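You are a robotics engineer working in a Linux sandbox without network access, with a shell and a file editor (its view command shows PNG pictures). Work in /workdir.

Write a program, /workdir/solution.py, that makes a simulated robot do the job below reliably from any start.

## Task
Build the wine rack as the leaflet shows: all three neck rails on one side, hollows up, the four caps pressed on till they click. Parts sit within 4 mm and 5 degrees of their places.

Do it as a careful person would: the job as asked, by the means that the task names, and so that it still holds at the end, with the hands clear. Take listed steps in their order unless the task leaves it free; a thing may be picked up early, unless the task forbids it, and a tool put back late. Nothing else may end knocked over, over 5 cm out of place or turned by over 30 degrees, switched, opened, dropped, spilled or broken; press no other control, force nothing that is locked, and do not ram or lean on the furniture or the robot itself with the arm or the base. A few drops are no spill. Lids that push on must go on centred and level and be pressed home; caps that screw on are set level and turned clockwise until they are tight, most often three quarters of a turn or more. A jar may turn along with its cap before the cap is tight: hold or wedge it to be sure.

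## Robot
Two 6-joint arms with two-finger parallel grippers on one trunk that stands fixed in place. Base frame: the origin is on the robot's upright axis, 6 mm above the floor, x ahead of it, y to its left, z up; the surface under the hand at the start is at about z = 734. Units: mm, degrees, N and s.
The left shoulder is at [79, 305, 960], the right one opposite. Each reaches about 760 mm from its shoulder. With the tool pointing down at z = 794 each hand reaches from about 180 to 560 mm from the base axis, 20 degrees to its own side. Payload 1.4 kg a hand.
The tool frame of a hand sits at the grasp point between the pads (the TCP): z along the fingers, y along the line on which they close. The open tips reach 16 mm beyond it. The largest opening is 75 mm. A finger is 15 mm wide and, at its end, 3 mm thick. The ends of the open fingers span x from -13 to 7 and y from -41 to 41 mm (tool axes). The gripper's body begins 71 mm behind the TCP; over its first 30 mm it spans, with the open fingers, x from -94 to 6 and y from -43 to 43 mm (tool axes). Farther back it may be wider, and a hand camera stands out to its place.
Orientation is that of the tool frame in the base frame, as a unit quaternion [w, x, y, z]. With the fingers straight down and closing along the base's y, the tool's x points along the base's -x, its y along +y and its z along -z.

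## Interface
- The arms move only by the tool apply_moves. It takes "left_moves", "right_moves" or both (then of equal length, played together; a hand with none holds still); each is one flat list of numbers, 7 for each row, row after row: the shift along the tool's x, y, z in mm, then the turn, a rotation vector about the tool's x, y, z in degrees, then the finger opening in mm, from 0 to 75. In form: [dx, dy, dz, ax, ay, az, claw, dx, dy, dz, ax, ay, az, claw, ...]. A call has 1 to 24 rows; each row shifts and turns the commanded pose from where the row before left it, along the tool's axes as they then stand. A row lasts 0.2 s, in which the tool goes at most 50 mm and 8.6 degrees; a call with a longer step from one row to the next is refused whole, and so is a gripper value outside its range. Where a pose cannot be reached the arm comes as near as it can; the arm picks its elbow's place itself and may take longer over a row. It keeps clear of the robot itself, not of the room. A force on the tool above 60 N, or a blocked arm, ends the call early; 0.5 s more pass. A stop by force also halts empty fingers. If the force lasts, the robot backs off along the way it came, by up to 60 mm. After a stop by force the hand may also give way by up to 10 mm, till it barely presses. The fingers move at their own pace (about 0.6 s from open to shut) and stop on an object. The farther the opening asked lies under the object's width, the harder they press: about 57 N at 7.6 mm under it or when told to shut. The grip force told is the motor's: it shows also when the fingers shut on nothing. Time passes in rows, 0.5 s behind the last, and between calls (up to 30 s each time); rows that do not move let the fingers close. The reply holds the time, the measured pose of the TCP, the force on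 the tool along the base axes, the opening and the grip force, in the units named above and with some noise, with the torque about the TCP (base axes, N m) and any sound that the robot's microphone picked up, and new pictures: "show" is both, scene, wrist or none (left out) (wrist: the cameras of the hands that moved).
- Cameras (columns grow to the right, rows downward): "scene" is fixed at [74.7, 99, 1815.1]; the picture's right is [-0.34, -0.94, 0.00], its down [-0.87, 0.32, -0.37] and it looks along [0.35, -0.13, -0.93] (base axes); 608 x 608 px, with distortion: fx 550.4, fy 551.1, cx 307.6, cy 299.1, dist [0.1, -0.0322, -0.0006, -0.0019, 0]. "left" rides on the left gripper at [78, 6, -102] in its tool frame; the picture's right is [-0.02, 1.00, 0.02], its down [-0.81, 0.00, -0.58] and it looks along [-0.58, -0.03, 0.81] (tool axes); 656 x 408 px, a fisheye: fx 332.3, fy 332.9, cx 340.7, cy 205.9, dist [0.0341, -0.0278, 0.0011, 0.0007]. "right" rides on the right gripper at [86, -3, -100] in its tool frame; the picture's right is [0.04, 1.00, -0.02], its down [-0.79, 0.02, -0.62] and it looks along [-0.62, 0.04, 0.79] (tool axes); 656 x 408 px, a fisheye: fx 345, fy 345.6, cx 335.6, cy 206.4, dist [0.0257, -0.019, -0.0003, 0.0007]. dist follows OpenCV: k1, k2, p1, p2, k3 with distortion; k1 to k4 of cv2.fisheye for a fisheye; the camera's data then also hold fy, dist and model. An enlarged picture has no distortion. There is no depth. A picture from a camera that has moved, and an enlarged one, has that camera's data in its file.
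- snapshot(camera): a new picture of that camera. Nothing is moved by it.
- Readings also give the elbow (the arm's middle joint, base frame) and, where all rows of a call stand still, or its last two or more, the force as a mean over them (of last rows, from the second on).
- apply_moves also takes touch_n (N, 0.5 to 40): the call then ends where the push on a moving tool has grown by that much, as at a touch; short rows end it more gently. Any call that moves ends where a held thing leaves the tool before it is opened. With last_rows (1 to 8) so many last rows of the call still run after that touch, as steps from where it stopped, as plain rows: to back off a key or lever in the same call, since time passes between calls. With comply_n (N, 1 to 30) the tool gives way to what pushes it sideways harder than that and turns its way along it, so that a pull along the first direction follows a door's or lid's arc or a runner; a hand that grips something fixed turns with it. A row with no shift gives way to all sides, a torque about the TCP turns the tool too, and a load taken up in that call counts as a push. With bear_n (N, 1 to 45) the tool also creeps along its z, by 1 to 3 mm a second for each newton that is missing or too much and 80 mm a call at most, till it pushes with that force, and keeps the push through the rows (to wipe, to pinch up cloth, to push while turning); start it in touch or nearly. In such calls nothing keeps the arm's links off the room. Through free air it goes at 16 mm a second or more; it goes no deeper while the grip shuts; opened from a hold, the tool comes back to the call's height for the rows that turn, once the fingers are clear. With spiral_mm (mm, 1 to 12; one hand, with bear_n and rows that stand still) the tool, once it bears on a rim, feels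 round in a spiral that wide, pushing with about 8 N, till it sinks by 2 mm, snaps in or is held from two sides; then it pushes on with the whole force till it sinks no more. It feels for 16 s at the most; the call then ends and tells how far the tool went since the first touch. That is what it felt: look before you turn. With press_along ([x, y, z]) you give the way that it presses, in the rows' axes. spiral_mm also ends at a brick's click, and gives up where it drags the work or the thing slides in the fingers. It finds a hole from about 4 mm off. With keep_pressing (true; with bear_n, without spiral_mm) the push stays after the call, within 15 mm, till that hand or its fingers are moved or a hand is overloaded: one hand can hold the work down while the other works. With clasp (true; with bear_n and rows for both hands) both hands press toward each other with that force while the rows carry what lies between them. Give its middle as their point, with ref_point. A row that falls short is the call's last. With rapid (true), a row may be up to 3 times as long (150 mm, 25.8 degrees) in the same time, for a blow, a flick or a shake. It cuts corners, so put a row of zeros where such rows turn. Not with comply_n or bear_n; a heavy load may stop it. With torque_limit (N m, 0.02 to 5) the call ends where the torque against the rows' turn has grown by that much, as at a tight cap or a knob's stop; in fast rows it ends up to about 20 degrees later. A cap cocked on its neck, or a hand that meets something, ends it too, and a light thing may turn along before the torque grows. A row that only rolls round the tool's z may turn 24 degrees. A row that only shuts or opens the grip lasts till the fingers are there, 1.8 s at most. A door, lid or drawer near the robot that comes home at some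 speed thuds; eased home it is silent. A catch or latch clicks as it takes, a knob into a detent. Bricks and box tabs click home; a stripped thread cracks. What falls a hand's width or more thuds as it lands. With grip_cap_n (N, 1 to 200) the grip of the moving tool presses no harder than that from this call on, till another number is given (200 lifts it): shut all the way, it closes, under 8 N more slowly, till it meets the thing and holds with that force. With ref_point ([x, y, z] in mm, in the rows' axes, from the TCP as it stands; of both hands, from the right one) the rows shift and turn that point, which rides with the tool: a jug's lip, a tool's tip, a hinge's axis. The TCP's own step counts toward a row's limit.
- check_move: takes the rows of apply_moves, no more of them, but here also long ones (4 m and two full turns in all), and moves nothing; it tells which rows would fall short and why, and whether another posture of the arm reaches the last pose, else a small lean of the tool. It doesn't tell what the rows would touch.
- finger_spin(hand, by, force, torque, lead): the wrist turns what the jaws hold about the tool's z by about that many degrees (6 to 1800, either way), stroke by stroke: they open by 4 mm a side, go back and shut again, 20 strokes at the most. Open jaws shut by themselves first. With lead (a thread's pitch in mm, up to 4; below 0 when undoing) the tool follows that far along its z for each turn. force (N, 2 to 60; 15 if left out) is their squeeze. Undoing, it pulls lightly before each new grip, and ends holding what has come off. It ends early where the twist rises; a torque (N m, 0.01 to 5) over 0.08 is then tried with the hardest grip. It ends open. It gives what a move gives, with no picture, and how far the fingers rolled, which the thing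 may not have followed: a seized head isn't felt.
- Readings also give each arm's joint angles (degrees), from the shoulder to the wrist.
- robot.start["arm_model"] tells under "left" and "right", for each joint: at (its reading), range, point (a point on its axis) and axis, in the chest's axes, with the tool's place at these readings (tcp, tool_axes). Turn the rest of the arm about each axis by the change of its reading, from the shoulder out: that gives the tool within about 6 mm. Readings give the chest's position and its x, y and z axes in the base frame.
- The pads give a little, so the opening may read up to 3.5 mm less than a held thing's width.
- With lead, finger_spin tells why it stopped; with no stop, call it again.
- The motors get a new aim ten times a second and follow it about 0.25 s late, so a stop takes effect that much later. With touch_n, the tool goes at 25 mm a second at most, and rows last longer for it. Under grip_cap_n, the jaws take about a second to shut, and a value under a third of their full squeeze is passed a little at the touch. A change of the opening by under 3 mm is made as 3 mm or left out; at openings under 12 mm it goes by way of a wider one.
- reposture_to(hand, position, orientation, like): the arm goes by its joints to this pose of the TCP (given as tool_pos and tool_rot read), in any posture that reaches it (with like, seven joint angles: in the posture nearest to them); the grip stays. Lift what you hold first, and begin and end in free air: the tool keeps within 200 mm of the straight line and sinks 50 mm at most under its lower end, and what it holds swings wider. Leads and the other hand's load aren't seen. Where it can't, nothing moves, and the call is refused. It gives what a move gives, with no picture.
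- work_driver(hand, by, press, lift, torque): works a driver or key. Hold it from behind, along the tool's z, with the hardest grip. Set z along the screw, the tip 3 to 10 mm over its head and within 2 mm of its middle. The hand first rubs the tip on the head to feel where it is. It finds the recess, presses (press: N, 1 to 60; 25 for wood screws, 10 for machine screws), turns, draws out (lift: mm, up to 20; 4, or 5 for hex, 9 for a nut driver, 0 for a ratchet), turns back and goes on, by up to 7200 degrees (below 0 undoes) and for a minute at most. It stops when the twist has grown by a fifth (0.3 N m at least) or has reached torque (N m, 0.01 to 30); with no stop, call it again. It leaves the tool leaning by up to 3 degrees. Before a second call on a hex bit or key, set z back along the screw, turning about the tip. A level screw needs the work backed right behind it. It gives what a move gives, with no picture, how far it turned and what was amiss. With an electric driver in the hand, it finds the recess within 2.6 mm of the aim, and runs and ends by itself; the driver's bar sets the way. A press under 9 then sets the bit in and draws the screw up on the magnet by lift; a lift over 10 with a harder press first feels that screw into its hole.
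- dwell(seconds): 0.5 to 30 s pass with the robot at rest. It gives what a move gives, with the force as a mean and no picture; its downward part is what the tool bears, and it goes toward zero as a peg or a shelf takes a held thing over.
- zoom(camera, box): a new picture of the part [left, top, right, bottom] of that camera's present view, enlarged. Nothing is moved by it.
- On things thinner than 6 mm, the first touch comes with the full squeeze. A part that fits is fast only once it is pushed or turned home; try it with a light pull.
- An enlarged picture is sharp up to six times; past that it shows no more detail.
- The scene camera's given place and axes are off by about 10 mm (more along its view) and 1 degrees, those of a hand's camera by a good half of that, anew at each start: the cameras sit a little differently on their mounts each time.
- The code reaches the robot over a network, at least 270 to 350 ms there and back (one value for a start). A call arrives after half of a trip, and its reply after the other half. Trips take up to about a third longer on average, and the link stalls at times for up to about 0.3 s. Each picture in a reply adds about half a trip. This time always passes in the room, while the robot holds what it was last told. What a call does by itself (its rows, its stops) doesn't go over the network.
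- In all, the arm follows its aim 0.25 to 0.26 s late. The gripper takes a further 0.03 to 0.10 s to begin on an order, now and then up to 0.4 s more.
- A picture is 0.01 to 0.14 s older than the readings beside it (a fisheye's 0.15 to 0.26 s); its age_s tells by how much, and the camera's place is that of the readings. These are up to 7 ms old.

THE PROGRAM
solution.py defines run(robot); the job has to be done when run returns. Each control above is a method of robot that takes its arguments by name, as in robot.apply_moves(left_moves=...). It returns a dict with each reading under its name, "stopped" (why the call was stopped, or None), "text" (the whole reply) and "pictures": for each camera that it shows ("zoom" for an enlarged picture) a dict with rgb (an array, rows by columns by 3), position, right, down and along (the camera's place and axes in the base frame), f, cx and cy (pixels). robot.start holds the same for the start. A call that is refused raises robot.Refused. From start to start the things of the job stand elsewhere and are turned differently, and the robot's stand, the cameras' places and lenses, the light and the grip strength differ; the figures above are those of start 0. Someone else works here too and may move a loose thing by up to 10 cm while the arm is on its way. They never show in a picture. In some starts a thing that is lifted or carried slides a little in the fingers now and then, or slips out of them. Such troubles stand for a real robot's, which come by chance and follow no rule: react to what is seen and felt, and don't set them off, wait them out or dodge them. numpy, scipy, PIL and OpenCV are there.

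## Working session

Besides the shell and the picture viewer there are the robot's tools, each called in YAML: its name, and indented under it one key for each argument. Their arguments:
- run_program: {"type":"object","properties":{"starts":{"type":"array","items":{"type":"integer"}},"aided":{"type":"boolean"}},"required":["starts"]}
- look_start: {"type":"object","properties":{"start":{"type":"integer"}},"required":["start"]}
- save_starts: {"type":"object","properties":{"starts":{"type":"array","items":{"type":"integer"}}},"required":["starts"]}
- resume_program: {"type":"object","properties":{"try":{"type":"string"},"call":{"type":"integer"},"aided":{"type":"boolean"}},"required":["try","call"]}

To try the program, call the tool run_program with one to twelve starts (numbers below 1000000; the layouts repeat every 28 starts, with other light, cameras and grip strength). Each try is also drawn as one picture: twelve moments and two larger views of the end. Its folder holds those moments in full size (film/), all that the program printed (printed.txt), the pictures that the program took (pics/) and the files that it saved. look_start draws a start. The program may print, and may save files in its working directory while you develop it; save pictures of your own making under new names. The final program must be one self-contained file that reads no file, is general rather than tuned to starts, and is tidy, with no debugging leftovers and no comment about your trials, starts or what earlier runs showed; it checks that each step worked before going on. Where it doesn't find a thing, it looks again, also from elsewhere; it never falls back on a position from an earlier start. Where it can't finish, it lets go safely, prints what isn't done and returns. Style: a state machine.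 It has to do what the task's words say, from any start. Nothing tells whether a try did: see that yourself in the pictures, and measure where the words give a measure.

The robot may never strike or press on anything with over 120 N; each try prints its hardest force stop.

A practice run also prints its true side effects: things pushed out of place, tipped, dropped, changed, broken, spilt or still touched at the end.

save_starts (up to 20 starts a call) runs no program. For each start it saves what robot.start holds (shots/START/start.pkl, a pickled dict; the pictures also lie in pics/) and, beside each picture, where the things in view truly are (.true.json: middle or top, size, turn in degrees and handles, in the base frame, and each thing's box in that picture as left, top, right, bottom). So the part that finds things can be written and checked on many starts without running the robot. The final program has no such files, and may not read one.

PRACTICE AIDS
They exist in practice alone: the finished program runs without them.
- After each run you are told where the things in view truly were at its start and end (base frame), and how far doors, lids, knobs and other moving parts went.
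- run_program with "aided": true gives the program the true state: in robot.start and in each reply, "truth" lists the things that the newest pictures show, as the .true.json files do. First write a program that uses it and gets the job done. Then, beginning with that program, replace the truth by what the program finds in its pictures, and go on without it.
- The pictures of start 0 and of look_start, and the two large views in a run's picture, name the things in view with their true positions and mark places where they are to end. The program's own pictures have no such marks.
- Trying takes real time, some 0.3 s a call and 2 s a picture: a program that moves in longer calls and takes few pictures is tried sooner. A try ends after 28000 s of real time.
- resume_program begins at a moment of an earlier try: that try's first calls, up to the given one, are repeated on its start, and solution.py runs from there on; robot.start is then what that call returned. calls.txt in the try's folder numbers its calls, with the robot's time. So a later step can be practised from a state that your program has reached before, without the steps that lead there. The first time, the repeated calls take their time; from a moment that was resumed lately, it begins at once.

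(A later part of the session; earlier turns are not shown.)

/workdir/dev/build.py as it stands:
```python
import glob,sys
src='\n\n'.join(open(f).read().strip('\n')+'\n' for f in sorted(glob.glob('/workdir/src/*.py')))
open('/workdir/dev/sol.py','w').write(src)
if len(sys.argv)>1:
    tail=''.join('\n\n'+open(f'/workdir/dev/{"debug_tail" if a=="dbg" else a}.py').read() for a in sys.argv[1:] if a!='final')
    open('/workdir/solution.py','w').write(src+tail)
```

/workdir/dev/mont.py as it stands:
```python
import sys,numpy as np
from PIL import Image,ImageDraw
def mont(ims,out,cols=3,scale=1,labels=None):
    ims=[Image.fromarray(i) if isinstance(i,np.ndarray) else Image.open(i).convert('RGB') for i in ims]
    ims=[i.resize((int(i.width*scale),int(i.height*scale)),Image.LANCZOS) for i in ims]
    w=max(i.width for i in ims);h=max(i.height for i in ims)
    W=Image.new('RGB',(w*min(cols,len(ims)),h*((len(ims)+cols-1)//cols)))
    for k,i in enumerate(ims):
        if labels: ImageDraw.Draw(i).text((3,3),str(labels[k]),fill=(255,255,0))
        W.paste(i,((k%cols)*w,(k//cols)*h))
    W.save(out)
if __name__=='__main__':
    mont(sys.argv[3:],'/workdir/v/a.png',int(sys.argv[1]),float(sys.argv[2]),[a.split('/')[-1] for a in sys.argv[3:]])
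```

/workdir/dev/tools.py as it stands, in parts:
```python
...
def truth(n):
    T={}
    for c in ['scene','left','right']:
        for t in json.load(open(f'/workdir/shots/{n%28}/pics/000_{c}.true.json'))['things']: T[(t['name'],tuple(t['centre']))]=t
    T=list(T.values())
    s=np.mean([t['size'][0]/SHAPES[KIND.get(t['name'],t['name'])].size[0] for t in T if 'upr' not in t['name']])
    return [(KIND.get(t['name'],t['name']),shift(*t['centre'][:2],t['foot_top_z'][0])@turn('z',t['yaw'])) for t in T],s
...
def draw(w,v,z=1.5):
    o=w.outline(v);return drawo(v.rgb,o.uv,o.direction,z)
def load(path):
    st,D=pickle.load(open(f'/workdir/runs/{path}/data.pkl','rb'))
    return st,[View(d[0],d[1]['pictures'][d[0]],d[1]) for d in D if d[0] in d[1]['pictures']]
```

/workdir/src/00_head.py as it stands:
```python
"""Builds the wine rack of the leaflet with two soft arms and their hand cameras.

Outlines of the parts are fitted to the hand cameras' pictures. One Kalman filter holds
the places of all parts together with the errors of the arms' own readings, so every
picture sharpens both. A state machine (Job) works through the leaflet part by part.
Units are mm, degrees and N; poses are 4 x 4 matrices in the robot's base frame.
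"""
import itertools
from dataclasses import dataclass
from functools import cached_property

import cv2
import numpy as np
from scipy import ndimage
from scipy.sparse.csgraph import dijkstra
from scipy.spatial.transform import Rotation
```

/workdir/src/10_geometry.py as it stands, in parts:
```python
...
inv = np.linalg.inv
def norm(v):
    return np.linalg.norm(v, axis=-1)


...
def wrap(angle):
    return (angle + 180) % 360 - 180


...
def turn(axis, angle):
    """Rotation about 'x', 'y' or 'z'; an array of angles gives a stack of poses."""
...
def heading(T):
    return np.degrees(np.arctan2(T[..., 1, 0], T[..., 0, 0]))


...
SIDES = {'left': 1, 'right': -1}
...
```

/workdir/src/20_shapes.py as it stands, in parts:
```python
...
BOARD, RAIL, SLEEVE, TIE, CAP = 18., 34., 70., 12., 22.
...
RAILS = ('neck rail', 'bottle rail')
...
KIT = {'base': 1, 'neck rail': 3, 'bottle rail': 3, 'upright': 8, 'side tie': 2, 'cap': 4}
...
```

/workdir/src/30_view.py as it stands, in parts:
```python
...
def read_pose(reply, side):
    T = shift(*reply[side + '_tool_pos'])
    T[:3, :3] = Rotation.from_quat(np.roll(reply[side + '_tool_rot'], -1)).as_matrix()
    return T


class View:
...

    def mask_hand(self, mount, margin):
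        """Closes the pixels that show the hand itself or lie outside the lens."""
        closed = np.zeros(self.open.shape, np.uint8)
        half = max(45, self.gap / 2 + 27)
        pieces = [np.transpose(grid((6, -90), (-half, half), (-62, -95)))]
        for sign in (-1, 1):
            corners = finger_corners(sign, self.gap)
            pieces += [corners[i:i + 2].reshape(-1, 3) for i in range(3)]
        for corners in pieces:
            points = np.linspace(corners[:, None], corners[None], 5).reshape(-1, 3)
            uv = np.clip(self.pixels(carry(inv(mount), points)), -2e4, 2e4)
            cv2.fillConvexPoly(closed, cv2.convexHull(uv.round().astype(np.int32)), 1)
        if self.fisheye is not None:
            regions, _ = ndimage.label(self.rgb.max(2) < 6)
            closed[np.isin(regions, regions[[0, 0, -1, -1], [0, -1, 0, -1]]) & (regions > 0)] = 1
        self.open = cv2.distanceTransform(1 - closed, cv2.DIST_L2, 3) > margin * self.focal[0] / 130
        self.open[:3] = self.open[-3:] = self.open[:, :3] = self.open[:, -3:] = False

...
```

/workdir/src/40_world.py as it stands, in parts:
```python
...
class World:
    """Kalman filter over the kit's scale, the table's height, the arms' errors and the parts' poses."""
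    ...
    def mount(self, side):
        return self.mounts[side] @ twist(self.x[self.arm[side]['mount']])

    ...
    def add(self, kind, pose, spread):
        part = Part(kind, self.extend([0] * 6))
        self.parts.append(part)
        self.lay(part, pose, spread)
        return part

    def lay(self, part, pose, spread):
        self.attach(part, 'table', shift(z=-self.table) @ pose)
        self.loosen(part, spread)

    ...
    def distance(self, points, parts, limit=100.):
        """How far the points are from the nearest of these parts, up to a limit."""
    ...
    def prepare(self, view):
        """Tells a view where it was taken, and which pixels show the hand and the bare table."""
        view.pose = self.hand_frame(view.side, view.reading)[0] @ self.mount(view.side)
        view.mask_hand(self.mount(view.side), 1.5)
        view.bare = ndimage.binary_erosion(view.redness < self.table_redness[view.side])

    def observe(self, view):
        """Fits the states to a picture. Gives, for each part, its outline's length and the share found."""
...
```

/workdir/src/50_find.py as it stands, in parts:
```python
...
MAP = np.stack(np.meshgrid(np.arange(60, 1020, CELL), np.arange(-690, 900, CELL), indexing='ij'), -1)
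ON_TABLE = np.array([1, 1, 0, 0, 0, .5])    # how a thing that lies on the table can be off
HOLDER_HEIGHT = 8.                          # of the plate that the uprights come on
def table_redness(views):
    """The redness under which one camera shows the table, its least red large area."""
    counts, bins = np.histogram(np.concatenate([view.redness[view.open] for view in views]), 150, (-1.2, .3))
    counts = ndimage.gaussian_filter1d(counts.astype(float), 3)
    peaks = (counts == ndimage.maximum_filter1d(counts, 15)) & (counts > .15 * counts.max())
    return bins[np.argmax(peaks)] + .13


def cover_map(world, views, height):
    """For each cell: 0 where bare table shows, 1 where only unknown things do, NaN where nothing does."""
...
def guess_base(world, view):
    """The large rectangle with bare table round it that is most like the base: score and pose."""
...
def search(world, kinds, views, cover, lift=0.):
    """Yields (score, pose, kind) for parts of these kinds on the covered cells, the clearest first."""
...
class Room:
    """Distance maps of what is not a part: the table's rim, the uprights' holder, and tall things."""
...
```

run_program:
  starts: [28,29,30,31,32,33,34,35,36,37]

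```text
start 28: the program ran to its end; ended at 58 s after 21 calls; force stops 0; side effects: none; picture: runs/009_start28/film.png
truly, at the start (base frame, mm): wine rack base middle [449.0, -85.0, 769.0], turned 171.0 degrees; neck rail middle [327.0, 251.0, 750.0], turned 79.0 degrees; bottle rail middle [525.0, 303.0, 750.0], turned -109.0 degrees; rack upright middle [361.0, -239.0, 801.0], turned -77.0 degrees; rack upright middle [336.0, -273.0, 801.0], turned -86.0 degrees; rack upright middle [312.0, -302.0, 801.0], turned 180.0 degrees; rack upright middle [288.0, -358.0, 801.0], turned 76.0 degrees; neck rail middle [419.0, 295.0, 750.0], turned -114.0 degrees; bottle rail middle [455.0, 265.0, 750.0], turned 66.0 degrees; rack upright middle [400.0, -264.0, 801.0], turned 81.0 degrees; rack upright middle [379.0, -312.0, 801.0], turned 131.0 degrees; rack upright middle [367.0, -349.0, 801.0], turned 162.0 degrees; rack upright middle [348.0, -384.0, 801.0], turned 164.0 degrees; neck rail middle [561.0, 239.0, 750.0], turned 76.0 degrees; bottle rail middle [595.0, 126.0, 750.0], turned -105.0 degrees; side tie middle [201.0, -264.0, 739.0], turned -105.0 degrees
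truly, at the end (base frame, mm): wine rack base middle [449.0, -85.0, 769.0], turned 171.0 degrees; neck rail middle [327.0, 251.0, 750.0], turned 79.0 degrees; bottle rail middle [525.0, 303.0, 750.0], turned -109.0 degrees; rack upright middle [361.0, -239.0, 801.0], turned -77.0 degrees; rack upright middle [336.0, -273.0, 801.0], turned -86.0 degrees; rack upright middle [312.0, -302.0, 801.0], turned 180.0 degrees; rack upright middle [288.0, -358.0, 801.0], turned 76.0 degrees; neck rail middle [419.0, 295.0, 750.0], turned -114.0 degrees; bottle rail middle [455.0, 265.0, 750.0], turned 66.0 degrees; rack upright middle [400.0, -264.0, 801.0], turned 81.0 degrees; rack upright middle [379.0, -312.0, 801.0], turned 131.0 degrees; rack upright middle [367.0, -349.0, 801.0], turned 162.0 degrees; rack upright middle [348.0, -384.0, 801.0], turned 164.0 degrees; neck rail middle [561.0, 239.0, 750.0], turned 76.0 degrees; bottle rail middle [595.0, 126.0, 750.0], turned -105.0 degrees; side tie middle [201.0, -264.0, 739.0], turned -105.0 degrees

start 29: the program ran to its end; ended at 58 s after 21 calls; force stops 0; side effects: none; picture: runs/009_start29/film.png
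truly, at the start (base frame, mm): wine rack base middle [611.0, 2.0, 783.0], turned -168.0 degrees; neck rail middle [216.0, 456.0, 763.0], turned -80.0 degrees; bottle rail middle [544.0, 390.0, 763.0], turned -85.0 degrees; rack upright middle [353.0, -178.0, 816.0], turned 172.0 degrees; rack upright middle [363.0, -260.0, 816.0], turned -17.0 degrees; rack upright middle [391.0, -280.0, 816.0], turned -90.0 degrees; rack upright middle [401.0, -338.0, 816.0], turned 118.0 degrees; neck rail middle [421.0, 199.0, 763.0], turned -18.0 degrees; bottle rail middle [369.0, 379.0, 763.0], turned -91.0 degrees; rack upright middle [410.0, -192.0, 816.0], turned -103.0 degrees; rack upright middle [438.0, -214.0, 816.0], turned 86.0 degrees; rack upright middle [437.0, -280.0, 816.0], turned 152.0 degrees; rack upright middle [457.0, -314.0, 816.0], turned -26.0 degrees; neck rail middle [458.0, 357.0, 763.0], turned 96.0 degrees; bottle rail middle [499.0, 387.0, 763.0], turned -82.0 degrees; side tie middle [220.0, -184.0, 752.0], turned 88.0 degrees
truly, at the end (base frame, mm): wine rack base middle [611.0, 2.0, 783.0], turned -168.0 degrees; neck rail middle [216.0, 456.0, 763.0], turned -80.0 degrees; bottle rail middle [544.0, 390.0, 763.0], turned -85.0 degrees; rack upright middle [353.0, -178.0, 816.0], turned 172.0 degrees; rack upright middle [363.0, -260.0, 816.0], turned -17.0 degrees; rack upright middle [391.0, -280.0, 816.0], turned -90.0 degrees; rack upright middle [401.0, -338.0, 816.0], turned 118.0 degrees; neck rail middle [421.0, 199.0, 763.0], turned -18.0 degrees; bottle rail middle [369.0, 379.0, 763.0], turned -91.0 degrees; rack upright middle [410.0, -192.0, 816.0], turned -103.0 degrees; rack upright middle [438.0, -214.0, 816.0], turned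 86.0 degrees; rack upright middle [437.0, -280.0, 816.0], turned 152.0 degrees; rack upright middle [457.0, -314.0, 816.0], turned -26.0 degrees; neck rail middle [458.0, 357.0, 763.0], turned 96.0 degrees; bottle rail middle [499.0, 387.0, 763.0], turned -82.0 degrees; side tie middle [220.0, -184.0, 752.0], turned 88.0 degrees

start 30: the program ran to its end; ended at 59 s after 21 calls; force stops 0; side effects: none; picture: runs/009_start30/film.png
truly, at the start (base frame, mm): wine rack base middle [447.0, 75.0, 784.0], turned 176.0 degrees; neck rail middle [523.0, 392.0, 763.0], turned -101.0 degrees; bottle rail middle [398.0, 377.0, 763.0], turned 73.0 degrees; rack upright middle [387.0, -149.0, 817.0], turned -114.0 degrees; rack upright middle [401.0, -186.0, 817.0], turned -117.0 degrees; rack upright middle [390.0, -233.0, 817.0], turned 42.0 degrees; rack upright middle [348.0, -294.0, 817.0], turned 21.0 degrees; neck rail middle [346.0, 482.0, 763.0], turned 88.0 degrees; bottle rail middle [468.0, 407.0, 763.0], turned -98.0 degrees; rack upright middle [459.0, -148.0, 817.0], turned -19.0 degrees; rack upright middle [429.0, -212.0, 817.0], turned -39.0 degrees; rack upright middle [436.0, -247.0, 817.0], turned 77.0 degrees; rack upright middle [410.0, -299.0, 817.0], turned 140.0 degrees; neck rail middle [579.0, 366.0, 763.0], turned -102.0 degrees; bottle rail middle [612.0, 322.0, 763.0], turned -103.0 degrees; side tie middle [264.0, -216.0, 752.0], turned -99.0 degrees
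truly, at the end (base frame, mm): wine rack base middle [447.0, 75.0, 784.0], turned 176.0 degrees; neck rail middle [523.0, 392.0, 763.0], turned -101.0 degrees; bottle rail middle [398.0, 377.0, 763.0], turned 73.0 degrees; rack upright middle [387.0, -149.0, 817.0], turned -114.0 degrees; rack upright middle [401.0, -186.0, 817.0], turned -117.0 degrees; rack upright middle [390.0, -233.0, 817.0], turned 42.0 degrees; rack upright middle [348.0, -294.0, 817.0], turned 21.0 degrees; neck rail middle [346.0, 482.0, 763.0], turned 88.0 degrees; bottle rail middle [468.0, 407.0, 763.0], turned -98.0 degrees; rack upright middle [459.0, -148.0, 817.0], turned -19.0 degrees; rack upright middle [429.0, -212.0, 817.0], turned -39.0 degrees; rack upright middle [436.0, -247.0, 817.0], turned 77.0 degrees; rack upright middle [410.0, -299.0, 817.0], turned 140.0 degrees; neck rail middle [579.0, 366.0, 763.0], turned -102.0 degrees; bottle rail middle [612.0, 322.0, 763.0], turned -103.0 degrees; side tie middle [264.0, -216.0, 752.0], turned -99.0 degrees

start 31: the program ran to its end; ended at 58 s after 21 calls; force stops 0; side effects: none; picture: runs/009_start31/film.png
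truly, at the start (base frame, mm): wine rack base middle [399.0, 99.0, 769.0], turned 86.0 degrees; neck rail middle [540.0, 396.0, 749.0], turned -86.0 degrees; bottle rail middle [318.0, 395.0, 749.0], turned -95.0 degrees; rack upright middle [450.0, -105.0, 801.0], turned 99.0 degrees; rack upright middle [469.0, -206.0, 801.0], turned -171.0 degrees; rack upright middle [495.0, -248.0, 801.0], turned -61.0 degrees; rack upright middle [511.0, -285.0, 801.0], turned 78.0 degrees; neck rail middle [439.0, 461.0, 749.0], turned -91.0 degrees; bottle rail middle [494.0, 453.0, 749.0], turned -86.0 degrees; rack upright middle [506.0, -103.0, 801.0], turned -146.0 degrees; rack upright middle [524.0, -185.0, 801.0], turned -80.0 degrees; rack upright middle [552.0, -230.0, 801.0], turned 167.0 degrees; rack upright middle [568.0, -263.0, 801.0], turned -142.0 degrees; neck rail middle [367.0, 398.0, 749.0], turned -95.0 degrees; bottle rail middle [231.0, 416.0, 749.0], turned -88.0 degrees; side tie middle [335.0, -190.0, 738.0], turned 25.0 degrees
truly, at the end (base frame, mm): wine rack base middle [399.0, 99.0, 769.0], turned 86.0 degrees; neck rail middle [540.0, 396.0, 749.0], turned -86.0 degrees; bottle rail middle [318.0, 395.0, 749.0], turned -95.0 degrees; rack upright middle [450.0, -105.0, 801.0], turned 99.0 degrees; rack upright middle [469.0, -206.0, 801.0], turned -171.0 degrees; rack upright middle [495.0, -248.0, 801.0], turned -61.0 degrees; rack upright middle [511.0, -285.0, 801.0], turned 78.0 degrees; neck rail middle [439.0, 461.0, 749.0], turned -91.0 degrees; bottle rail middle [494.0, 453.0, 749.0], turned -86.0 degrees; rack upright middle [506.0, -103.0, 801.0], turned -146.0 degrees; rack upright middle [524.0, -185.0, 801.0], turned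 -80.0 degrees; rack upright middle [552.0, -230.0, 801.0], turned 167.0 degrees; rack upright middle [568.0, -263.0, 801.0], turned -142.0 degrees; neck rail middle [367.0, 398.0, 749.0], turned -95.0 degrees; bottle rail middle [231.0, 416.0, 749.0], turned -88.0 degrees; side tie middle [335.0, -190.0, 738.0], turned 25.0 degrees

start 32: the program ran to its end; ended at 58 s after 21 calls; force stops 0; side effects: none; picture: runs/009_start32/film.png
truly, at the start (base frame, mm): wine rack base middle [421.0, 178.0, 773.0], turned -4.0 degrees; neck rail middle [314.0, 458.0, 751.0], turned -101.0 degrees; bottle rail middle [510.0, 455.0, 751.0], turned -102.0 degrees; rack upright middle [473.0, -35.0, 807.0], turned -32.0 degrees; rack upright middle [480.0, -77.0, 807.0], turned 158.0 degrees; rack upright middle [448.0, -135.0, 807.0], turned -48.0 degrees; rack upright middle [439.0, -214.0, 807.0], turned 141.0 degrees; neck rail middle [392.0, 481.0, 751.0], turned -103.0 degrees; bottle rail middle [577.0, 446.0, 751.0], turned -90.0 degrees; rack upright middle [546.0, -61.0, 807.0], turned -101.0 degrees; rack upright middle [541.0, -98.0, 807.0], turned -37.0 degrees; rack upright middle [511.0, -187.0, 807.0], turned 108.0 degrees; rack upright middle [508.0, -243.0, 807.0], turned 8.0 degrees; neck rail middle [461.0, 441.0, 751.0], turned -100.0 degrees; bottle rail middle [656.0, 555.0, 751.0], turned 81.0 degrees; side tie middle [357.0, 25.0, 740.0], turned -177.0 degrees
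truly, at the end (base frame, mm): wine rack base middle [421.0, 178.0, 773.0], turned -4.0 degrees; neck rail middle [314.0, 458.0, 751.0], turned -101.0 degrees; bottle rail middle [510.0, 455.0, 751.0], turned -102.0 degrees; rack upright middle [473.0, -35.0, 807.0], turned -32.0 degrees; rack upright middle [480.0, -77.0, 807.0], turned 158.0 degrees; rack upright middle [448.0, -135.0, 807.0], turned -48.0 degrees; rack upright middle [439.0, -214.0, 807.0], turned 141.0 degrees; neck rail middle [392.0, 481.0, 751.0], turned -103.0 degrees; bottle rail middle [577.0, 446.0, 751.0], turned -90.0 degrees; rack upright middle [546.0, -61.0, 807.0], turned -101.0 degrees; rack upright middle [541.0, -98.0, 807.0], turned -37.0 degrees; rack upright middle [511.0, -187.0, 807.0], turned 108.0 degrees; rack upright middle [508.0, -243.0, 807.0], turned 8.0 degrees; neck rail middle [461.0, 441.0, 751.0], turned -100.0 degrees; bottle rail middle [656.0, 555.0, 751.0], turned 81.0 degrees; side tie middle [357.0, 25.0, 740.0], turned -177.0 degrees

start 33: the program ran to its end; ended at 58 s after 21 calls; force stops 0; side effects: none; picture: runs/009_start33/film.png
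truly, at the start (base frame, mm): wine rack base middle [404.0, 93.0, 789.0], turned -97.0 degrees; neck rail middle [555.0, 404.0, 767.0], turned -108.0 degrees; bottle rail middle [423.0, 389.0, 767.0], turned -99.0 degrees; rack upright middle [439.0, -90.0, 824.0], turned 7.0 degrees; rack upright middle [427.0, -170.0, 824.0], turned -41.0 degrees; rack upright middle [431.0, -207.0, 824.0], turned -179.0 degrees; rack upright middle [434.0, -278.0, 824.0], turned 165.0 degrees; neck rail middle [487.0, 404.0, 767.0], turned -103.0 degrees; bottle rail middle [310.0, 458.0, 767.0], turned -88.0 degrees; rack upright middle [479.0, -107.0, 824.0], turned 122.0 degrees; rack upright middle [505.0, -185.0, 824.0], turned -144.0 degrees; rack upright middle [506.0, -223.0, 824.0], turned -121.0 degrees; rack upright middle [492.0, -298.0, 824.0], turned -135.0 degrees; neck rail middle [377.0, 447.0, 767.0], turned -97.0 degrees; bottle rail middle [238.0, 416.0, 767.0], turned -91.0 degrees; side tie middle [200.0, -206.0, 755.0], turned 88.0 degrees
truly, at the end (base frame, mm): wine rack base middle [404.0, 93.0, 789.0], turned -97.0 degrees; neck rail middle [555.0, 404.0, 767.0], turned -108.0 degrees; bottle rail middle [423.0, 389.0, 767.0], turned -99.0 degrees; rack upright middle [439.0, -90.0, 824.0], turned 7.0 degrees; rack upright middle [427.0, -170.0, 824.0], turned -41.0 degrees; rack upright middle [431.0, -207.0, 824.0], turned -179.0 degrees; rack upright middle [434.0, -278.0, 824.0], turned 165.0 degrees; neck rail middle [487.0, 404.0, 767.0], turned -103.0 degrees; bottle rail middle [310.0, 458.0, 767.0], turned -88.0 degrees; rack upright middle [479.0, -107.0, 824.0], turned 122.0 degrees; rack upright middle [505.0, -185.0, 824.0],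 turned -144.0 degrees; rack upright middle [506.0, -223.0, 824.0], turned -121.0 degrees; rack upright middle [492.0, -298.0, 824.0], turned -135.0 degrees; neck rail middle [377.0, 447.0, 767.0], turned -97.0 degrees; bottle rail middle [238.0, 416.0, 767.0], turned -91.0 degrees; side tie middle [200.0, -206.0, 755.0], turned 88.0 degrees

start 34: the program ran to its end; ended at 58 s after 21 calls; force stops 0; side effects: none; picture: runs/009_start34/film.png
truly, at the start (base frame, mm): wine rack base middle [470.0, -3.0, 780.0], turned -11.0 degrees; neck rail middle [570.0, 337.0, 761.0], turned -89.0 degrees; bottle rail middle [301.0, 263.0, 761.0], turned 87.0 degrees; rack upright middle [490.0, -221.0, 811.0], turned 133.0 degrees; rack upright middle [491.0, -267.0, 811.0], turned 29.0 degrees; rack upright middle [528.0, -345.0, 811.0], turned -147.0 degrees; rack upright middle [553.0, -364.0, 811.0], turned 168.0 degrees; neck rail middle [414.0, 353.0, 761.0], turned -89.0 degrees; bottle rail middle [356.0, 315.0, 761.0], turned 85.0 degrees; rack upright middle [541.0, -217.0, 811.0], turned 26.0 degrees; rack upright middle [551.0, -276.0, 811.0], turned 105.0 degrees; rack upright middle [561.0, -320.0, 811.0], turned 25.0 degrees; rack upright middle [605.0, -333.0, 811.0], turned -167.0 degrees; neck rail middle [626.0, 315.0, 761.0], turned 87.0 degrees; bottle rail middle [499.0, 330.0, 761.0], turned -98.0 degrees; side tie middle [275.0, -207.0, 750.0], turned -100.0 degrees
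truly, at the end (base frame, mm): wine rack base middle [470.0, -3.0, 780.0], turned -11.0 degrees; neck rail middle [570.0, 337.0, 761.0], turned -89.0 degrees; bottle rail middle [301.0, 263.0, 761.0], turned 87.0 degrees; rack upright middle [490.0, -221.0, 811.0], turned 133.0 degrees; rack upright middle [491.0, -267.0, 811.0], turned 29.0 degrees; rack upright middle [528.0, -345.0, 811.0], turned -147.0 degrees; rack upright middle [553.0, -364.0, 811.0], turned 168.0 degrees; neck rail middle [414.0, 353.0, 761.0], turned -89.0 degrees; bottle rail middle [356.0, 315.0, 761.0], turned 85.0 degrees; rack upright middle [541.0, -217.0, 811.0], turned 26.0 degrees; rack upright middle [551.0, -276.0, 811.0], turned 105.0 degrees; rack upright middle [561.0, -320.0, 811.0], turned 25.0 degrees; rack upright middle [605.0, -333.0, 811.0], turned -167.0 degrees; neck rail middle [626.0, 315.0, 761.0], turned 87.0 degrees; bottle rail middle [499.0, 330.0, 761.0], turned -98.0 degrees; side tie middle [275.0, -207.0, 750.0], turned -100.0 degrees

start 35: the program ran to its end; ended at 59 s after 21 calls; force stops 0; side effects: none; picture: runs/009_start35/film.png
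truly, at the start (base frame, mm): wine rack base middle [518.0, -16.0, 779.0], turned -99.0 degrees; neck rail middle [606.0, 265.0, 757.0], turned 85.0 degrees; bottle rail middle [406.0, 261.0, 757.0], turned 87.0 degrees; rack upright middle [459.0, -223.0, 813.0], turned 126.0 degrees; rack upright middle [441.0, -258.0, 813.0], turned 168.0 degrees; rack upright middle [414.0, -312.0, 813.0], turned -86.0 degrees; rack upright middle [405.0, -362.0, 813.0], turned -148.0 degrees; neck rail middle [488.0, 323.0, 757.0], turned -105.0 degrees; bottle rail middle [663.0, 257.0, 757.0], turned -91.0 degrees; rack upright middle [516.0, -245.0, 813.0], turned -110.0 degrees; rack upright middle [484.0, -272.0, 813.0], turned -23.0 degrees; rack upright middle [452.0, -351.0, 813.0], turned 42.0 degrees; rack upright middle [432.0, -385.0, 813.0], turned 132.0 degrees; neck rail middle [528.0, 285.0, 757.0], turned 70.0 degrees; bottle rail middle [724.0, 115.0, 757.0], turned -124.0 degrees; side tie middle [294.0, -155.0, 746.0], turned -106.0 degrees
truly, at the end (base frame, mm): wine rack base middle [518.0, -16.0, 779.0], turned -99.0 degrees; neck rail middle [606.0, 265.0, 757.0], turned 85.0 degrees; bottle rail middle [406.0, 261.0, 757.0], turned 87.0 degrees; rack upright middle [459.0, -223.0, 813.0], turned 126.0 degrees; rack upright middle [441.0, -258.0, 813.0], turned 168.0 degrees; rack upright middle [414.0, -312.0, 813.0], turned -86.0 degrees; rack upright middle [405.0, -362.0, 813.0], turned -148.0 degrees; neck rail middle [488.0, 323.0, 757.0], turned -105.0 degrees; bottle rail middle [663.0, 257.0, 757.0], turned -91.0 degrees; rack upright middle [516.0, -245.0, 813.0], turned -110.0 degrees; rack upright middle [484.0, -272.0, 813.0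], turned -23.0 degrees; rack upright middle [452.0, -351.0, 813.0], turned 42.0 degrees; rack upright middle [432.0, -385.0, 813.0], turned 132.0 degrees; neck rail middle [528.0, 285.0, 757.0], turned 70.0 degrees; bottle rail middle [724.0, 115.0, 757.0], turned -124.0 degrees; side tie middle [294.0, -155.0, 746.0], turned -106.0 degrees

start 36: the program ran to its end; ended at 57 s after 21 calls; force stops 0; side effects: none; picture: runs/009_start36/film.png
truly, at the start (base frame, mm): wine rack base middle [465.0, 35.0, 778.0], turned 72.0 degrees; neck rail middle [398.0, 382.0, 756.0], turned 70.0 degrees; bottle rail middle [573.0, 328.0, 756.0], turned -103.0 degrees; rack upright middle [430.0, -175.0, 813.0], turned 135.0 degrees; rack upright middle [408.0, -243.0, 813.0], turned 124.0 degrees; rack upright middle [398.0, -283.0, 813.0], turned 6.0 degrees; rack upright middle [420.0, -353.0, 813.0], turned 110.0 degrees; neck rail middle [705.0, 360.0, 756.0], turned -105.0 degrees; bottle rail middle [625.0, 302.0, 756.0], turned -110.0 degrees; rack upright middle [478.0, -184.0, 813.0], turned -93.0 degrees; rack upright middle [475.0, -222.0, 813.0], turned -139.0 degrees; rack upright middle [465.0, -290.0, 813.0], turned -110.0 degrees; rack upright middle [449.0, -375.0, 813.0], turned -81.0 degrees; neck rail middle [437.0, 358.0, 756.0], turned 70.0 degrees; bottle rail middle [498.0, 349.0, 756.0], turned 72.0 degrees; side tie middle [283.0, -165.0, 744.0], turned -93.0 degrees
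truly, at the end (base frame, mm): wine rack base middle [465.0, 35.0, 778.0], turned 72.0 degrees; neck rail middle [398.0, 382.0, 756.0], turned 70.0 degrees; bottle rail middle [573.0, 328.0, 756.0], turned -103.0 degrees; rack upright middle [430.0, -175.0, 813.0], turned 135.0 degrees; rack upright middle [408.0, -243.0, 813.0], turned 124.0 degrees; rack upright middle [398.0, -283.0, 813.0], turned 6.0 degrees; rack upright middle [420.0, -353.0, 813.0], turned 110.0 degrees; neck rail middle [705.0, 360.0, 756.0], turned -105.0 degrees; bottle rail middle [625.0, 302.0, 756.0], turned -110.0 degrees; rack upright middle [478.0, -184.0, 813.0], turned -93.0 degrees; rack upright middle [475.0, -222.0, 813.0], turned -139.0 degrees; rack upright middle [465.0, -290.0, 813.0], turned -110.0 degrees; rack upright middle [449.0, -375.0, 813.0], turned -81.0 degrees; neck rail middle [437.0, 358.0, 756.0], turned 70.0 degrees; bottle rail middle [498.0, 349.0, 756.0], turned 72.0 degrees; side tie middle [283.0, -165.0, 744.0], turned -93.0 degrees

start 37: the program ran to its end; ended at 59 s after 21 calls; force stops 0; side effects: none; picture: runs/009_start37/film.png
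truly, at the start (base frame, mm): wine rack base middle [427.0, 83.0, 779.0], turned -23.0 degrees; neck rail middle [373.0, 376.0, 757.0], turned -93.0 degrees; bottle rail middle [519.0, 365.0, 757.0], turned -105.0 degrees; rack upright middle [440.0, -146.0, 813.0], turned 118.0 degrees; rack upright middle [411.0, -204.0, 813.0], turned 143.0 degrees; rack upright middle [407.0, -303.0, 813.0], turned -157.0 degrees; rack upright middle [409.0, -340.0, 813.0], turned -117.0 degrees; neck rail middle [424.0, 376.0, 757.0], turned -97.0 degrees; bottle rail middle [586.0, 345.0, 757.0], turned -105.0 degrees; rack upright middle [480.0, -179.0, 813.0], turned 111.0 degrees; rack upright middle [485.0, -224.0, 813.0], turned -157.0 degrees; rack upright middle [468.0, -273.0, 813.0], turned 114.0 degrees; rack upright middle [453.0, -348.0, 813.0], turned -65.0 degrees; neck rail middle [469.0, 376.0, 757.0], turned -99.0 degrees; bottle rail middle [654.0, 314.0, 757.0], turned -98.0 degrees; side tie middle [562.0, -328.0, 746.0], turned -95.0 degrees
truly, at the end (base frame, mm): wine rack base middle [427.0, 83.0, 779.0], turned -23.0 degrees; neck rail middle [373.0, 376.0, 757.0], turned -93.0 degrees; bottle rail middle [519.0, 365.0, 757.0], turned -105.0 degrees; rack upright middle [440.0, -146.0, 813.0], turned 118.0 degrees; rack upright middle [411.0, -204.0, 813.0], turned 143.0 degrees; rack upright middle [407.0, -303.0, 813.0], turned -157.0 degrees; rack upright middle [409.0, -340.0, 813.0], turned -117.0 degrees; neck rail middle [424.0, 376.0, 757.0], turned -97.0 degrees; bottle rail middle [586.0, 345.0, 757.0], turned -105.0 degrees; rack upright middle [480.0, -179.0, 813.0], turned 111.0 degrees; rack upright middle [485.0, -224.0, 813.0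], turned -157.0 degrees; rack upright middle [468.0, -273.0, 813.0], turned 114.0 degrees; rack upright middle [453.0, -348.0, 813.0], turned -65.0 degrees; neck rail middle [469.0, 376.0, 757.0], turned -99.0 degrees; bottle rail middle [654.0, 314.0, 757.0], turned -98.0 degrees; side tie middle [562.0, -328.0, 746.0], turned -95.0 degrees
```

```bash
cd /workdir && head -22 runs/009_start28/printed.txt && cat >> src/50_find.py <<'E'


def calibrate_cameras(world, views):
    """Fits the fingers in the mean of each camera's pictures, where all else is washed out."""
    for side in SIDES:
        own = [view for view in views if view.side == side]
        mean = copy.copy(own[0])
        mean.rgb, mean.gap = np.mean([view.rgb for view in own], 0), np.mean([view.gap for view in own])
        world.mounts[side] = inv(mean.reading) @ mean.pose
        world.observe(mean)
        for view in own:
            view.mask_hand(world.mount(side))
        world.table_redness[side] = table_redness(own)
        for view in own:
            world.prepare(view)


def find_base(world, views):
    """Finds the base with each hand's camera, and by it the errors of both arms. None if it doesn't show."""
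    guesses = sorted(((*guess_base(world, view), view) for view in views), key=lambda guess: -guess[0])
    base = world.add('base', np.eye(4), 0)
    for side in SIDES:
        own = [guess for guess in guesses if guess[2].side == side]
        world.lay(base, own[0][1], 25 * ON_TABLE)
        for _, _, view in own:
            world.observe(view)
    for side in SIDES:
        length, share = np.transpose([world.observe(view)[base] for _, _, view in guesses if view.side == side])
        if length @ share <= .7 * length.sum():
            return None
    return base


def lacking(world, kinds):
    return sum(KIT[kind] for kind in kinds) - sum(part.kind in kinds for part in world.parts)


def find_parts(world, views):
    """Adds the parts of the kit that are still lacking and show in the views. Gives the room round them."""
    for kinds in (RAILS, ('upright',), ('side tie',), ('cap',), ()):
        cover = cover_map(world, views, 4)
        room = Room(cover, [world.pose(part)[:3, 3] for part in world.parts if part.kind == 'upright'])
        if not lacking(world, kinds):
            continue
        lift = HOLDER_HEIGHT * (kinds == ('upright',))
        cover[(room.rim < -10) | (room.tall < 5) & (kinds[0] in ('side tie', 'cap'))] = 0
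        if lift:
            cover *= cover_map(world, views, SLEEVE)
        fits = itertools.islice(search(world, kinds, views, cover, lift), lacking(world, kinds) + 3)
        for score, pose, kind in sorted(fits, key=lambda fit: -fit[0]):
            if score > .42 and lacking(world, (kind,)):
                world.add(kind, pose, 1.5 * ON_TABLE + np.array([0, 0, 1, .4, .4, 0]) * (lift > 0))
                world.parts[-1].score = score
    return room
E
sed -i 's/^import itertools/import copy\nimport itertools/' src/00_head.py
sed -i 's/def mask_hand(self, mount, margin)/def mask_hand(self, mount)/; s/> margin \* self.focal\[0\] \/ 130/> self.focal[0] \/ 85/' src/30_view.py
sed -i 's/view.mask_hand(self.mount(view.side), 1.5)/view.mask_hand(self.mount(view.side))/' src/40_world.py
cd dev && python build.py && cat > t12.py <<'E'
from tools import *
import glob,copy
ims=[]
for p in (sorted(glob.glob('/workdir/runs/009*'))+[f'008_start{n}' for n in (12,14,17,19,23,26)])[int(sys.argv[1])::2]:
    n=int(p.split('start')[1]);st,V=load(p.split('/')[-1]);P,s=truth(n);B=[T for k,T in P if k=='base'][0]
    t=time.time()
    w=World({h:read_pose(st,h) for h in SIDES})
    calibrate_cameras(w,[v for v in V if v.gap>70])
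    for v in V: w.prepare(v)
    base=find_base(w,V);t1=time.time()-t
    room=find_parts(w,V)
    A=[w.observe(v) for v in V]
    G=min((B@turn('z',a)@inv(w.pose(base)) for a in(0,180)),key=lambda T:abs(heading(T)))
    print(n%28,round(t1),round(time.time()-t),len(w.parts),round(w.scale-s,3),' '.join(f"{q.kind[0]}{q.score*100:.0f}/{100*sum(a[q][0]*a[q][1] for a in A)/sum(a[q][0] for a in A):.0f}"+('!' if min([norm((G@w.pose(q))[:2,3]-Q[:2,3]) for kk,Q in P if kk==q.kind and kk!='side tie'] or [0])>5 else '') for q in w.parts[1:]),flush=True)
    pickle.dump((w,room),open(f'world{n%28}.pkl','wb'))
    D=w.distance(np.dstack([MAP,0*room.rim+w.table+10]),w.parts)
    im=np.dstack([room.tall<0,(room.rim>0)*.3,room.holder<0])+(D<0)[...,None]
    ims.append((im.clip(0,1)*255).astype(np.uint8)[::-1,::-1])
pickle.dump(ims,open(f'/tmp/ims{sys.argv[1]}.pkl','wb'))
E
timeout 500 python -u t12.py 0 > /tmp/o0 2>&1 & timeout 500 python -u t12.py 1 > /tmp/o1 2>&1; wait; cat /tmp/o0 /tmp/o1; python -c "
from tools import *
mont(sum([pickle.load(open(f'/tmp/ims{i}.pkl','rb')) for i in (0,1)],[]),'/workdir/v/a.png',4,.8,[0,2,4,6,8,12,17,23,1,3,5,7,9,14,19,26])"
```

```text
right None [ 0.1 -0.5 -0.3  0.3 -0.1  0. ] [-71. -16. 114.  82.  -0.  -1.]
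left None [-0.7  0.6  0.1  0.  -0.2  0. ] [  7.  -6. 109.  77.   0.   7.]
left None [-0.8 -0.9  0.5  0.1 -0.2  0.2] [ 25.  -8. 111.  77.  -0. -35.]
left None [-0.3  0.   0.6  0.3 -0.1  0.1] [ 17.  10.  94.  76.  -0. -53.]
left None [ 0.2  0.7 -0.2 -0.1 -0.2 -0.3] [ 6. 23. 79. 75.  0.  6.]
left None [ 1.   0.9 -0.9  0.2  0.1  0.1] [-23.  25.  73.  70.   0.   2.]
left None [-1.2 -0.4  0.5 -0.  -0.1  0. ] [-35.  10.  92.  78.  -0. -15.]
left None [-0.7 -0.7  0.7 -0.1  0.1  0. ] [-35.  15.  88.  77.   0.  55.]
left None [-0.4  0.4  0.  -0.4  0.3 -0.1] [ -1.  -5. 110.  76.   0.  79.]
left None [-1.3  0.4  0.2 -0.2  0.   0.1] [  7.  -6. 109.  77.   0.   7.]
left None [-0.2  0.5  0.9 -0.1 -0.3  0.1] [ 71. -16. 114.  82.   0.   1.]
right None [0.7 0.9 0.  0.  0.2 0. ] [ -7.  -6. 109.  77.  -0.  -7.]
right None [-0.6  0.3  0.3 -0.  -0.3  0. ] [-25.  -8. 111.  77.   0.  35.]
right None [-0.  -0.2 -0.3 -0.2 -0.1 -0.4] [-17.  10.  94.  76.   0.  53.]
right None [-0.5 -0.1  0.2  0.1  0.1  0.1] [-6. 23. 79. 75. -0. -6.]
right None [ 1.8  0.9  1.9 -0.2  0.1 -0.1] [23. 25. 73. 70. -0. -2.]
right None [ 0.3 -0.2  1.2 -0.1 -0.  -0. ] [35. 10. 92. 78.  0. 15.]
right None [-0.5  0.2  1.3  0.2  0.   0.2] [ 35.  15.  88.  77.  -0. -55.]
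right None [ 1.2 -0.3  0.3  0.2  0.5  0.1] [  1.  -5. 110.  76.  -0. -79.]
right None [-0.3 -0.3  0.8  0.2  0.1 -0.3] [ -7.  -6. 109.  77.  -0.  -7.]
right None [-0.3 -0.7  0.3  0.3 -0.1 -0.4] [-71. -16. 114.  82.  -0.  -1.]

0 11 29 21 -0.002 n83/91 b81/97 n80/97 b79/98 b77/97 n77/97 u68/96 u66/97 u65/93 u63/92 u62/96 u62/94 u61/93 u60/94 s79/97 s74/99 c74/83 c72/70 c70/75 c67/69
Traceback (most recent call last):
  File "/workdir/dev/t12.py", line 13, in <module>
    G=min((B@turn('z',a)@inv(w.pose(base)) for a in(0,180)),key=lambda T:abs(heading(T)))
  File "/workdir/dev/t12.py", line 13, in <genexpr>
    G=min((B@turn('z',a)@inv(w.pose(base)) for a in(0,180)),key=lambda T:abs(heading(T)))
                             ~~~~~~^^^^^^
  File "/workdir/dev/sol.py", line 540, in pose
    return self.part_frame(part)[0]
           ~~~~~~~~~~~~~~~^^^^^^
  File "/workdir/dev/sol.py", line 525, in part_frame
    anchor = part.anchor.copy()
             ^^^^^^^^^^^
AttributeError: 'NoneType' object has no attribute 'anchor'
Traceback (most recent call last):
  File "/workdir/dev/t12.py", line 13, in <module>
    G=min((B@turn('z',a)@inv(w.pose(base)) for a in(0,180)),key=lambda T:abs(heading(T)))
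  File "/workdir/dev/t12.py", line 13, in <genexpr>
    G=min((B@turn('z',a)@inv(w.pose(base)) for a in(0,180)),key=lambda T:abs(heading(T)))
                             ~~~~~~^^^^^^
  File "/workdir/dev/sol.py", line 540, in pose
    return self.part_frame(part)[0]
           ~~~~~~~~~~~~~~~^^^^^^
  File "/workdir/dev/sol.py", line 525, in part_frame
    anchor = part.anchor.copy()
             ^^^^^^^^^^^
AttributeError: 'NoneType' object has no attribute 'anchor'Traceback (most recent call last):
  File "<string>", line 3, in <module>
    mont(sum([pickle.load(open(f'/tmp/ims{i}.pkl','rb')) for i in (0,1)],[]),'/workdir/v/a.png',4,.8,[0,2,4,6,8,12,17,23,1,3,5,7,9,14,19,26])
                          ~~~~^^^^^^^^^^^^^^^^^^^^^^^^^
FileNotFoundError: [Errno 2] No such file or directory: '/tmp/ims0.pkl'
```

View /workdir/v/a.png

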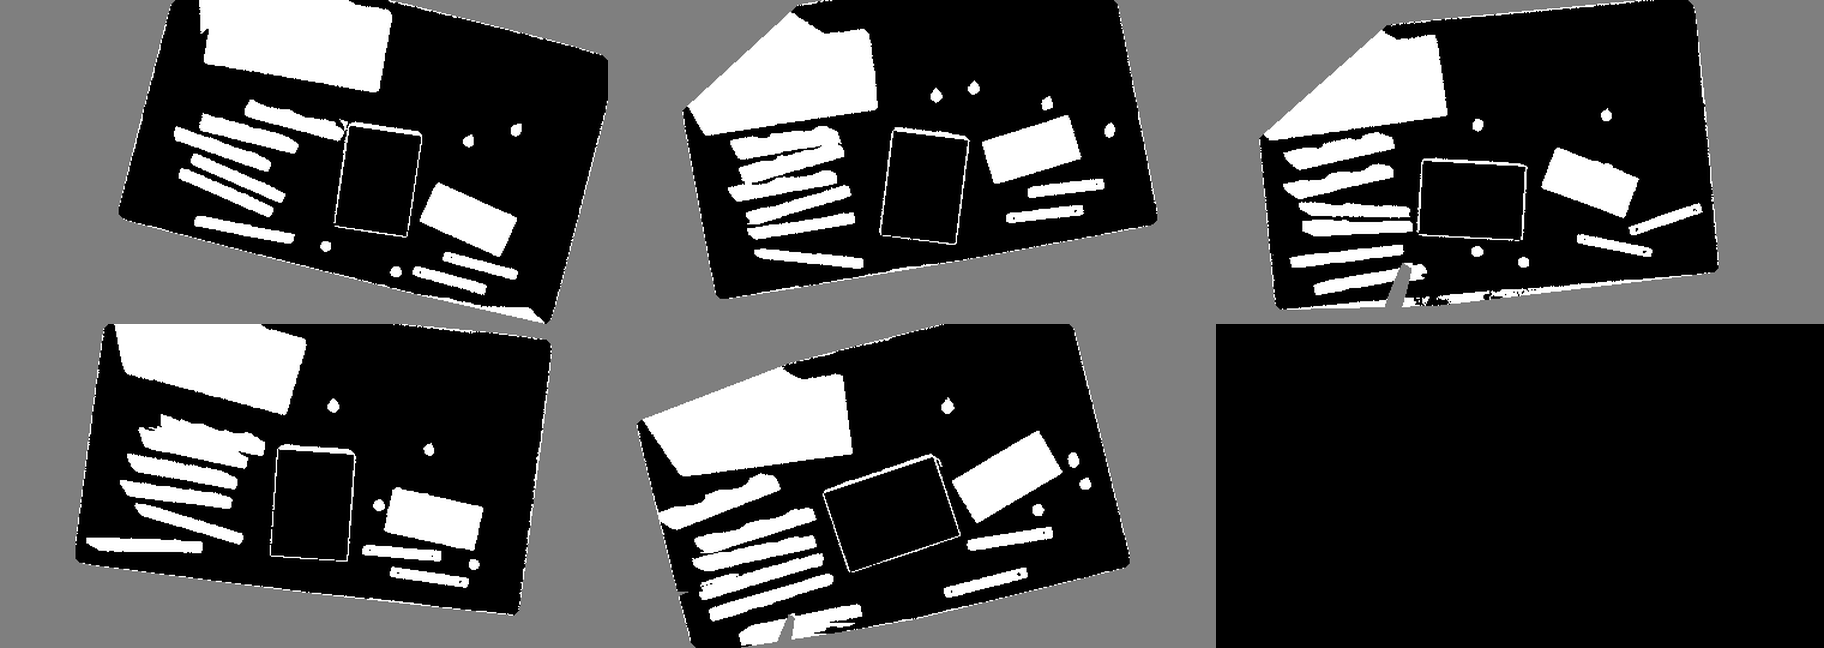

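```bash
cd /workdir/dev && cat > t9.py <<'E'
from tools import *
ims=[]
for n in (29,30):
    st,V=load(f'009_start{n}');P,s=truth(n);B=[T for k,T in P if k=='base'][0]
    w=World({h:read_pose(st,h) for h in SIDES});calibrate_cameras(w,V)
    print(w.table_redness,[w.x[w.arm[h]['mount']] for h in SIDES])
    G=[guess_base(w,v) for v in V]
    print(n,' '.join(f"{sc:.2f}:{norm(T[:2,3]-B[:2,3]):.0f}/{wrap(2*(heading(T)-heading(B)))/2:.0f}" for sc,T in G))
    base=w.add('base',np.eye(4),0)
    for side in SIDES:
        own=sorted([(*g,v) for g,v in zip(G,V) if v.side==side],key=lambda g:-g[0])
        w.lay(base,own[0][1],25*ON_TABLE)
        for i,g in enumerate(own):
            a=w.observe(g[2])[base];print(round(a[0]),round(a[1],2),round(w.scale-s,3),end=' | ')
            if i==0: ims.append(draw(w,g[2],1))
        print()
mont(ims,'/workdir/v/a.png',2,1)
E
python t9.py
```

```text
{'left': np.float32(-0.07000001), 'right': np.float32(0.009999998)} [array([ 0.89,  3.21, -7.77, -0.27,  0.17, -0.14]), array([ 8.12,  3.09, 14.48, -0.21,  0.61, -0.03])]
29 0.67:348/-6 0.71:366/0 0.65:289/-12 1.23:8/0 1.40:12/0 0.98:17/0 1.41:17/0 0.75:372/0 0.65:287/84 0.67:496/-6 0.67:625/-12 1.19:25/0 1.14:33/0 1.11:33/0 1.09:38/0 0.57:403/-84
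893 0.88 0.028 | 950 0.97 0.027 | 687 0.89 0.004 | 558 0.97 0.009 | 297 0.92 0.009 | 331 0.98 0.003 | 392 0.96 0.004 | 158 0.96 0.003 | 
713 0.83 0.003 | 944 0.77 0.003 | 557 0.75 0.005 | 721 0.87 0.005 | 171 0.86 0.002 | 0 0 0.002 | 264 0.79 0.0 | 220 0.67 -0.003 | 
{'left': np.float32(0.0), 'right': np.float32(0.0)} [array([ 2.39,  1.67, -5.22, -0.16, -0.01,  0.27]), array([ 0.21,  2.96,  3.69, -0.2 , -0.07, -0.29])]
30 1.00:17/4 1.05:21/4 0.85:412/82 1.52:15/4 1.32:17/4 1.37:15/-2 1.38:9/4 0.87:17/4 1.13:34/4 0.59:630/-2 0.64:639/-2 0.73:378/82 1.23:17/4 1.00:23/4 0.94:26/4 0.43:567/10
1065 0.98 0.021 | 1114 0.81 0.025 | 861 0.96 -0.004 | 918 0.99 -0.0 | 630 0.96 -0.003 | 634 0.99 0.0 | 707 0.98 0.002 | 311 0.93 0.002 | 
1097 0.75 0.001 | 681 0.76 0.0 | 863 0.77 -0.0 | 841 0.78 -0.001 | 529 0.75 -0.002 | 0 0 -0.002 | 0 0 -0.002 | 260 0.75 -0.002 | 
```

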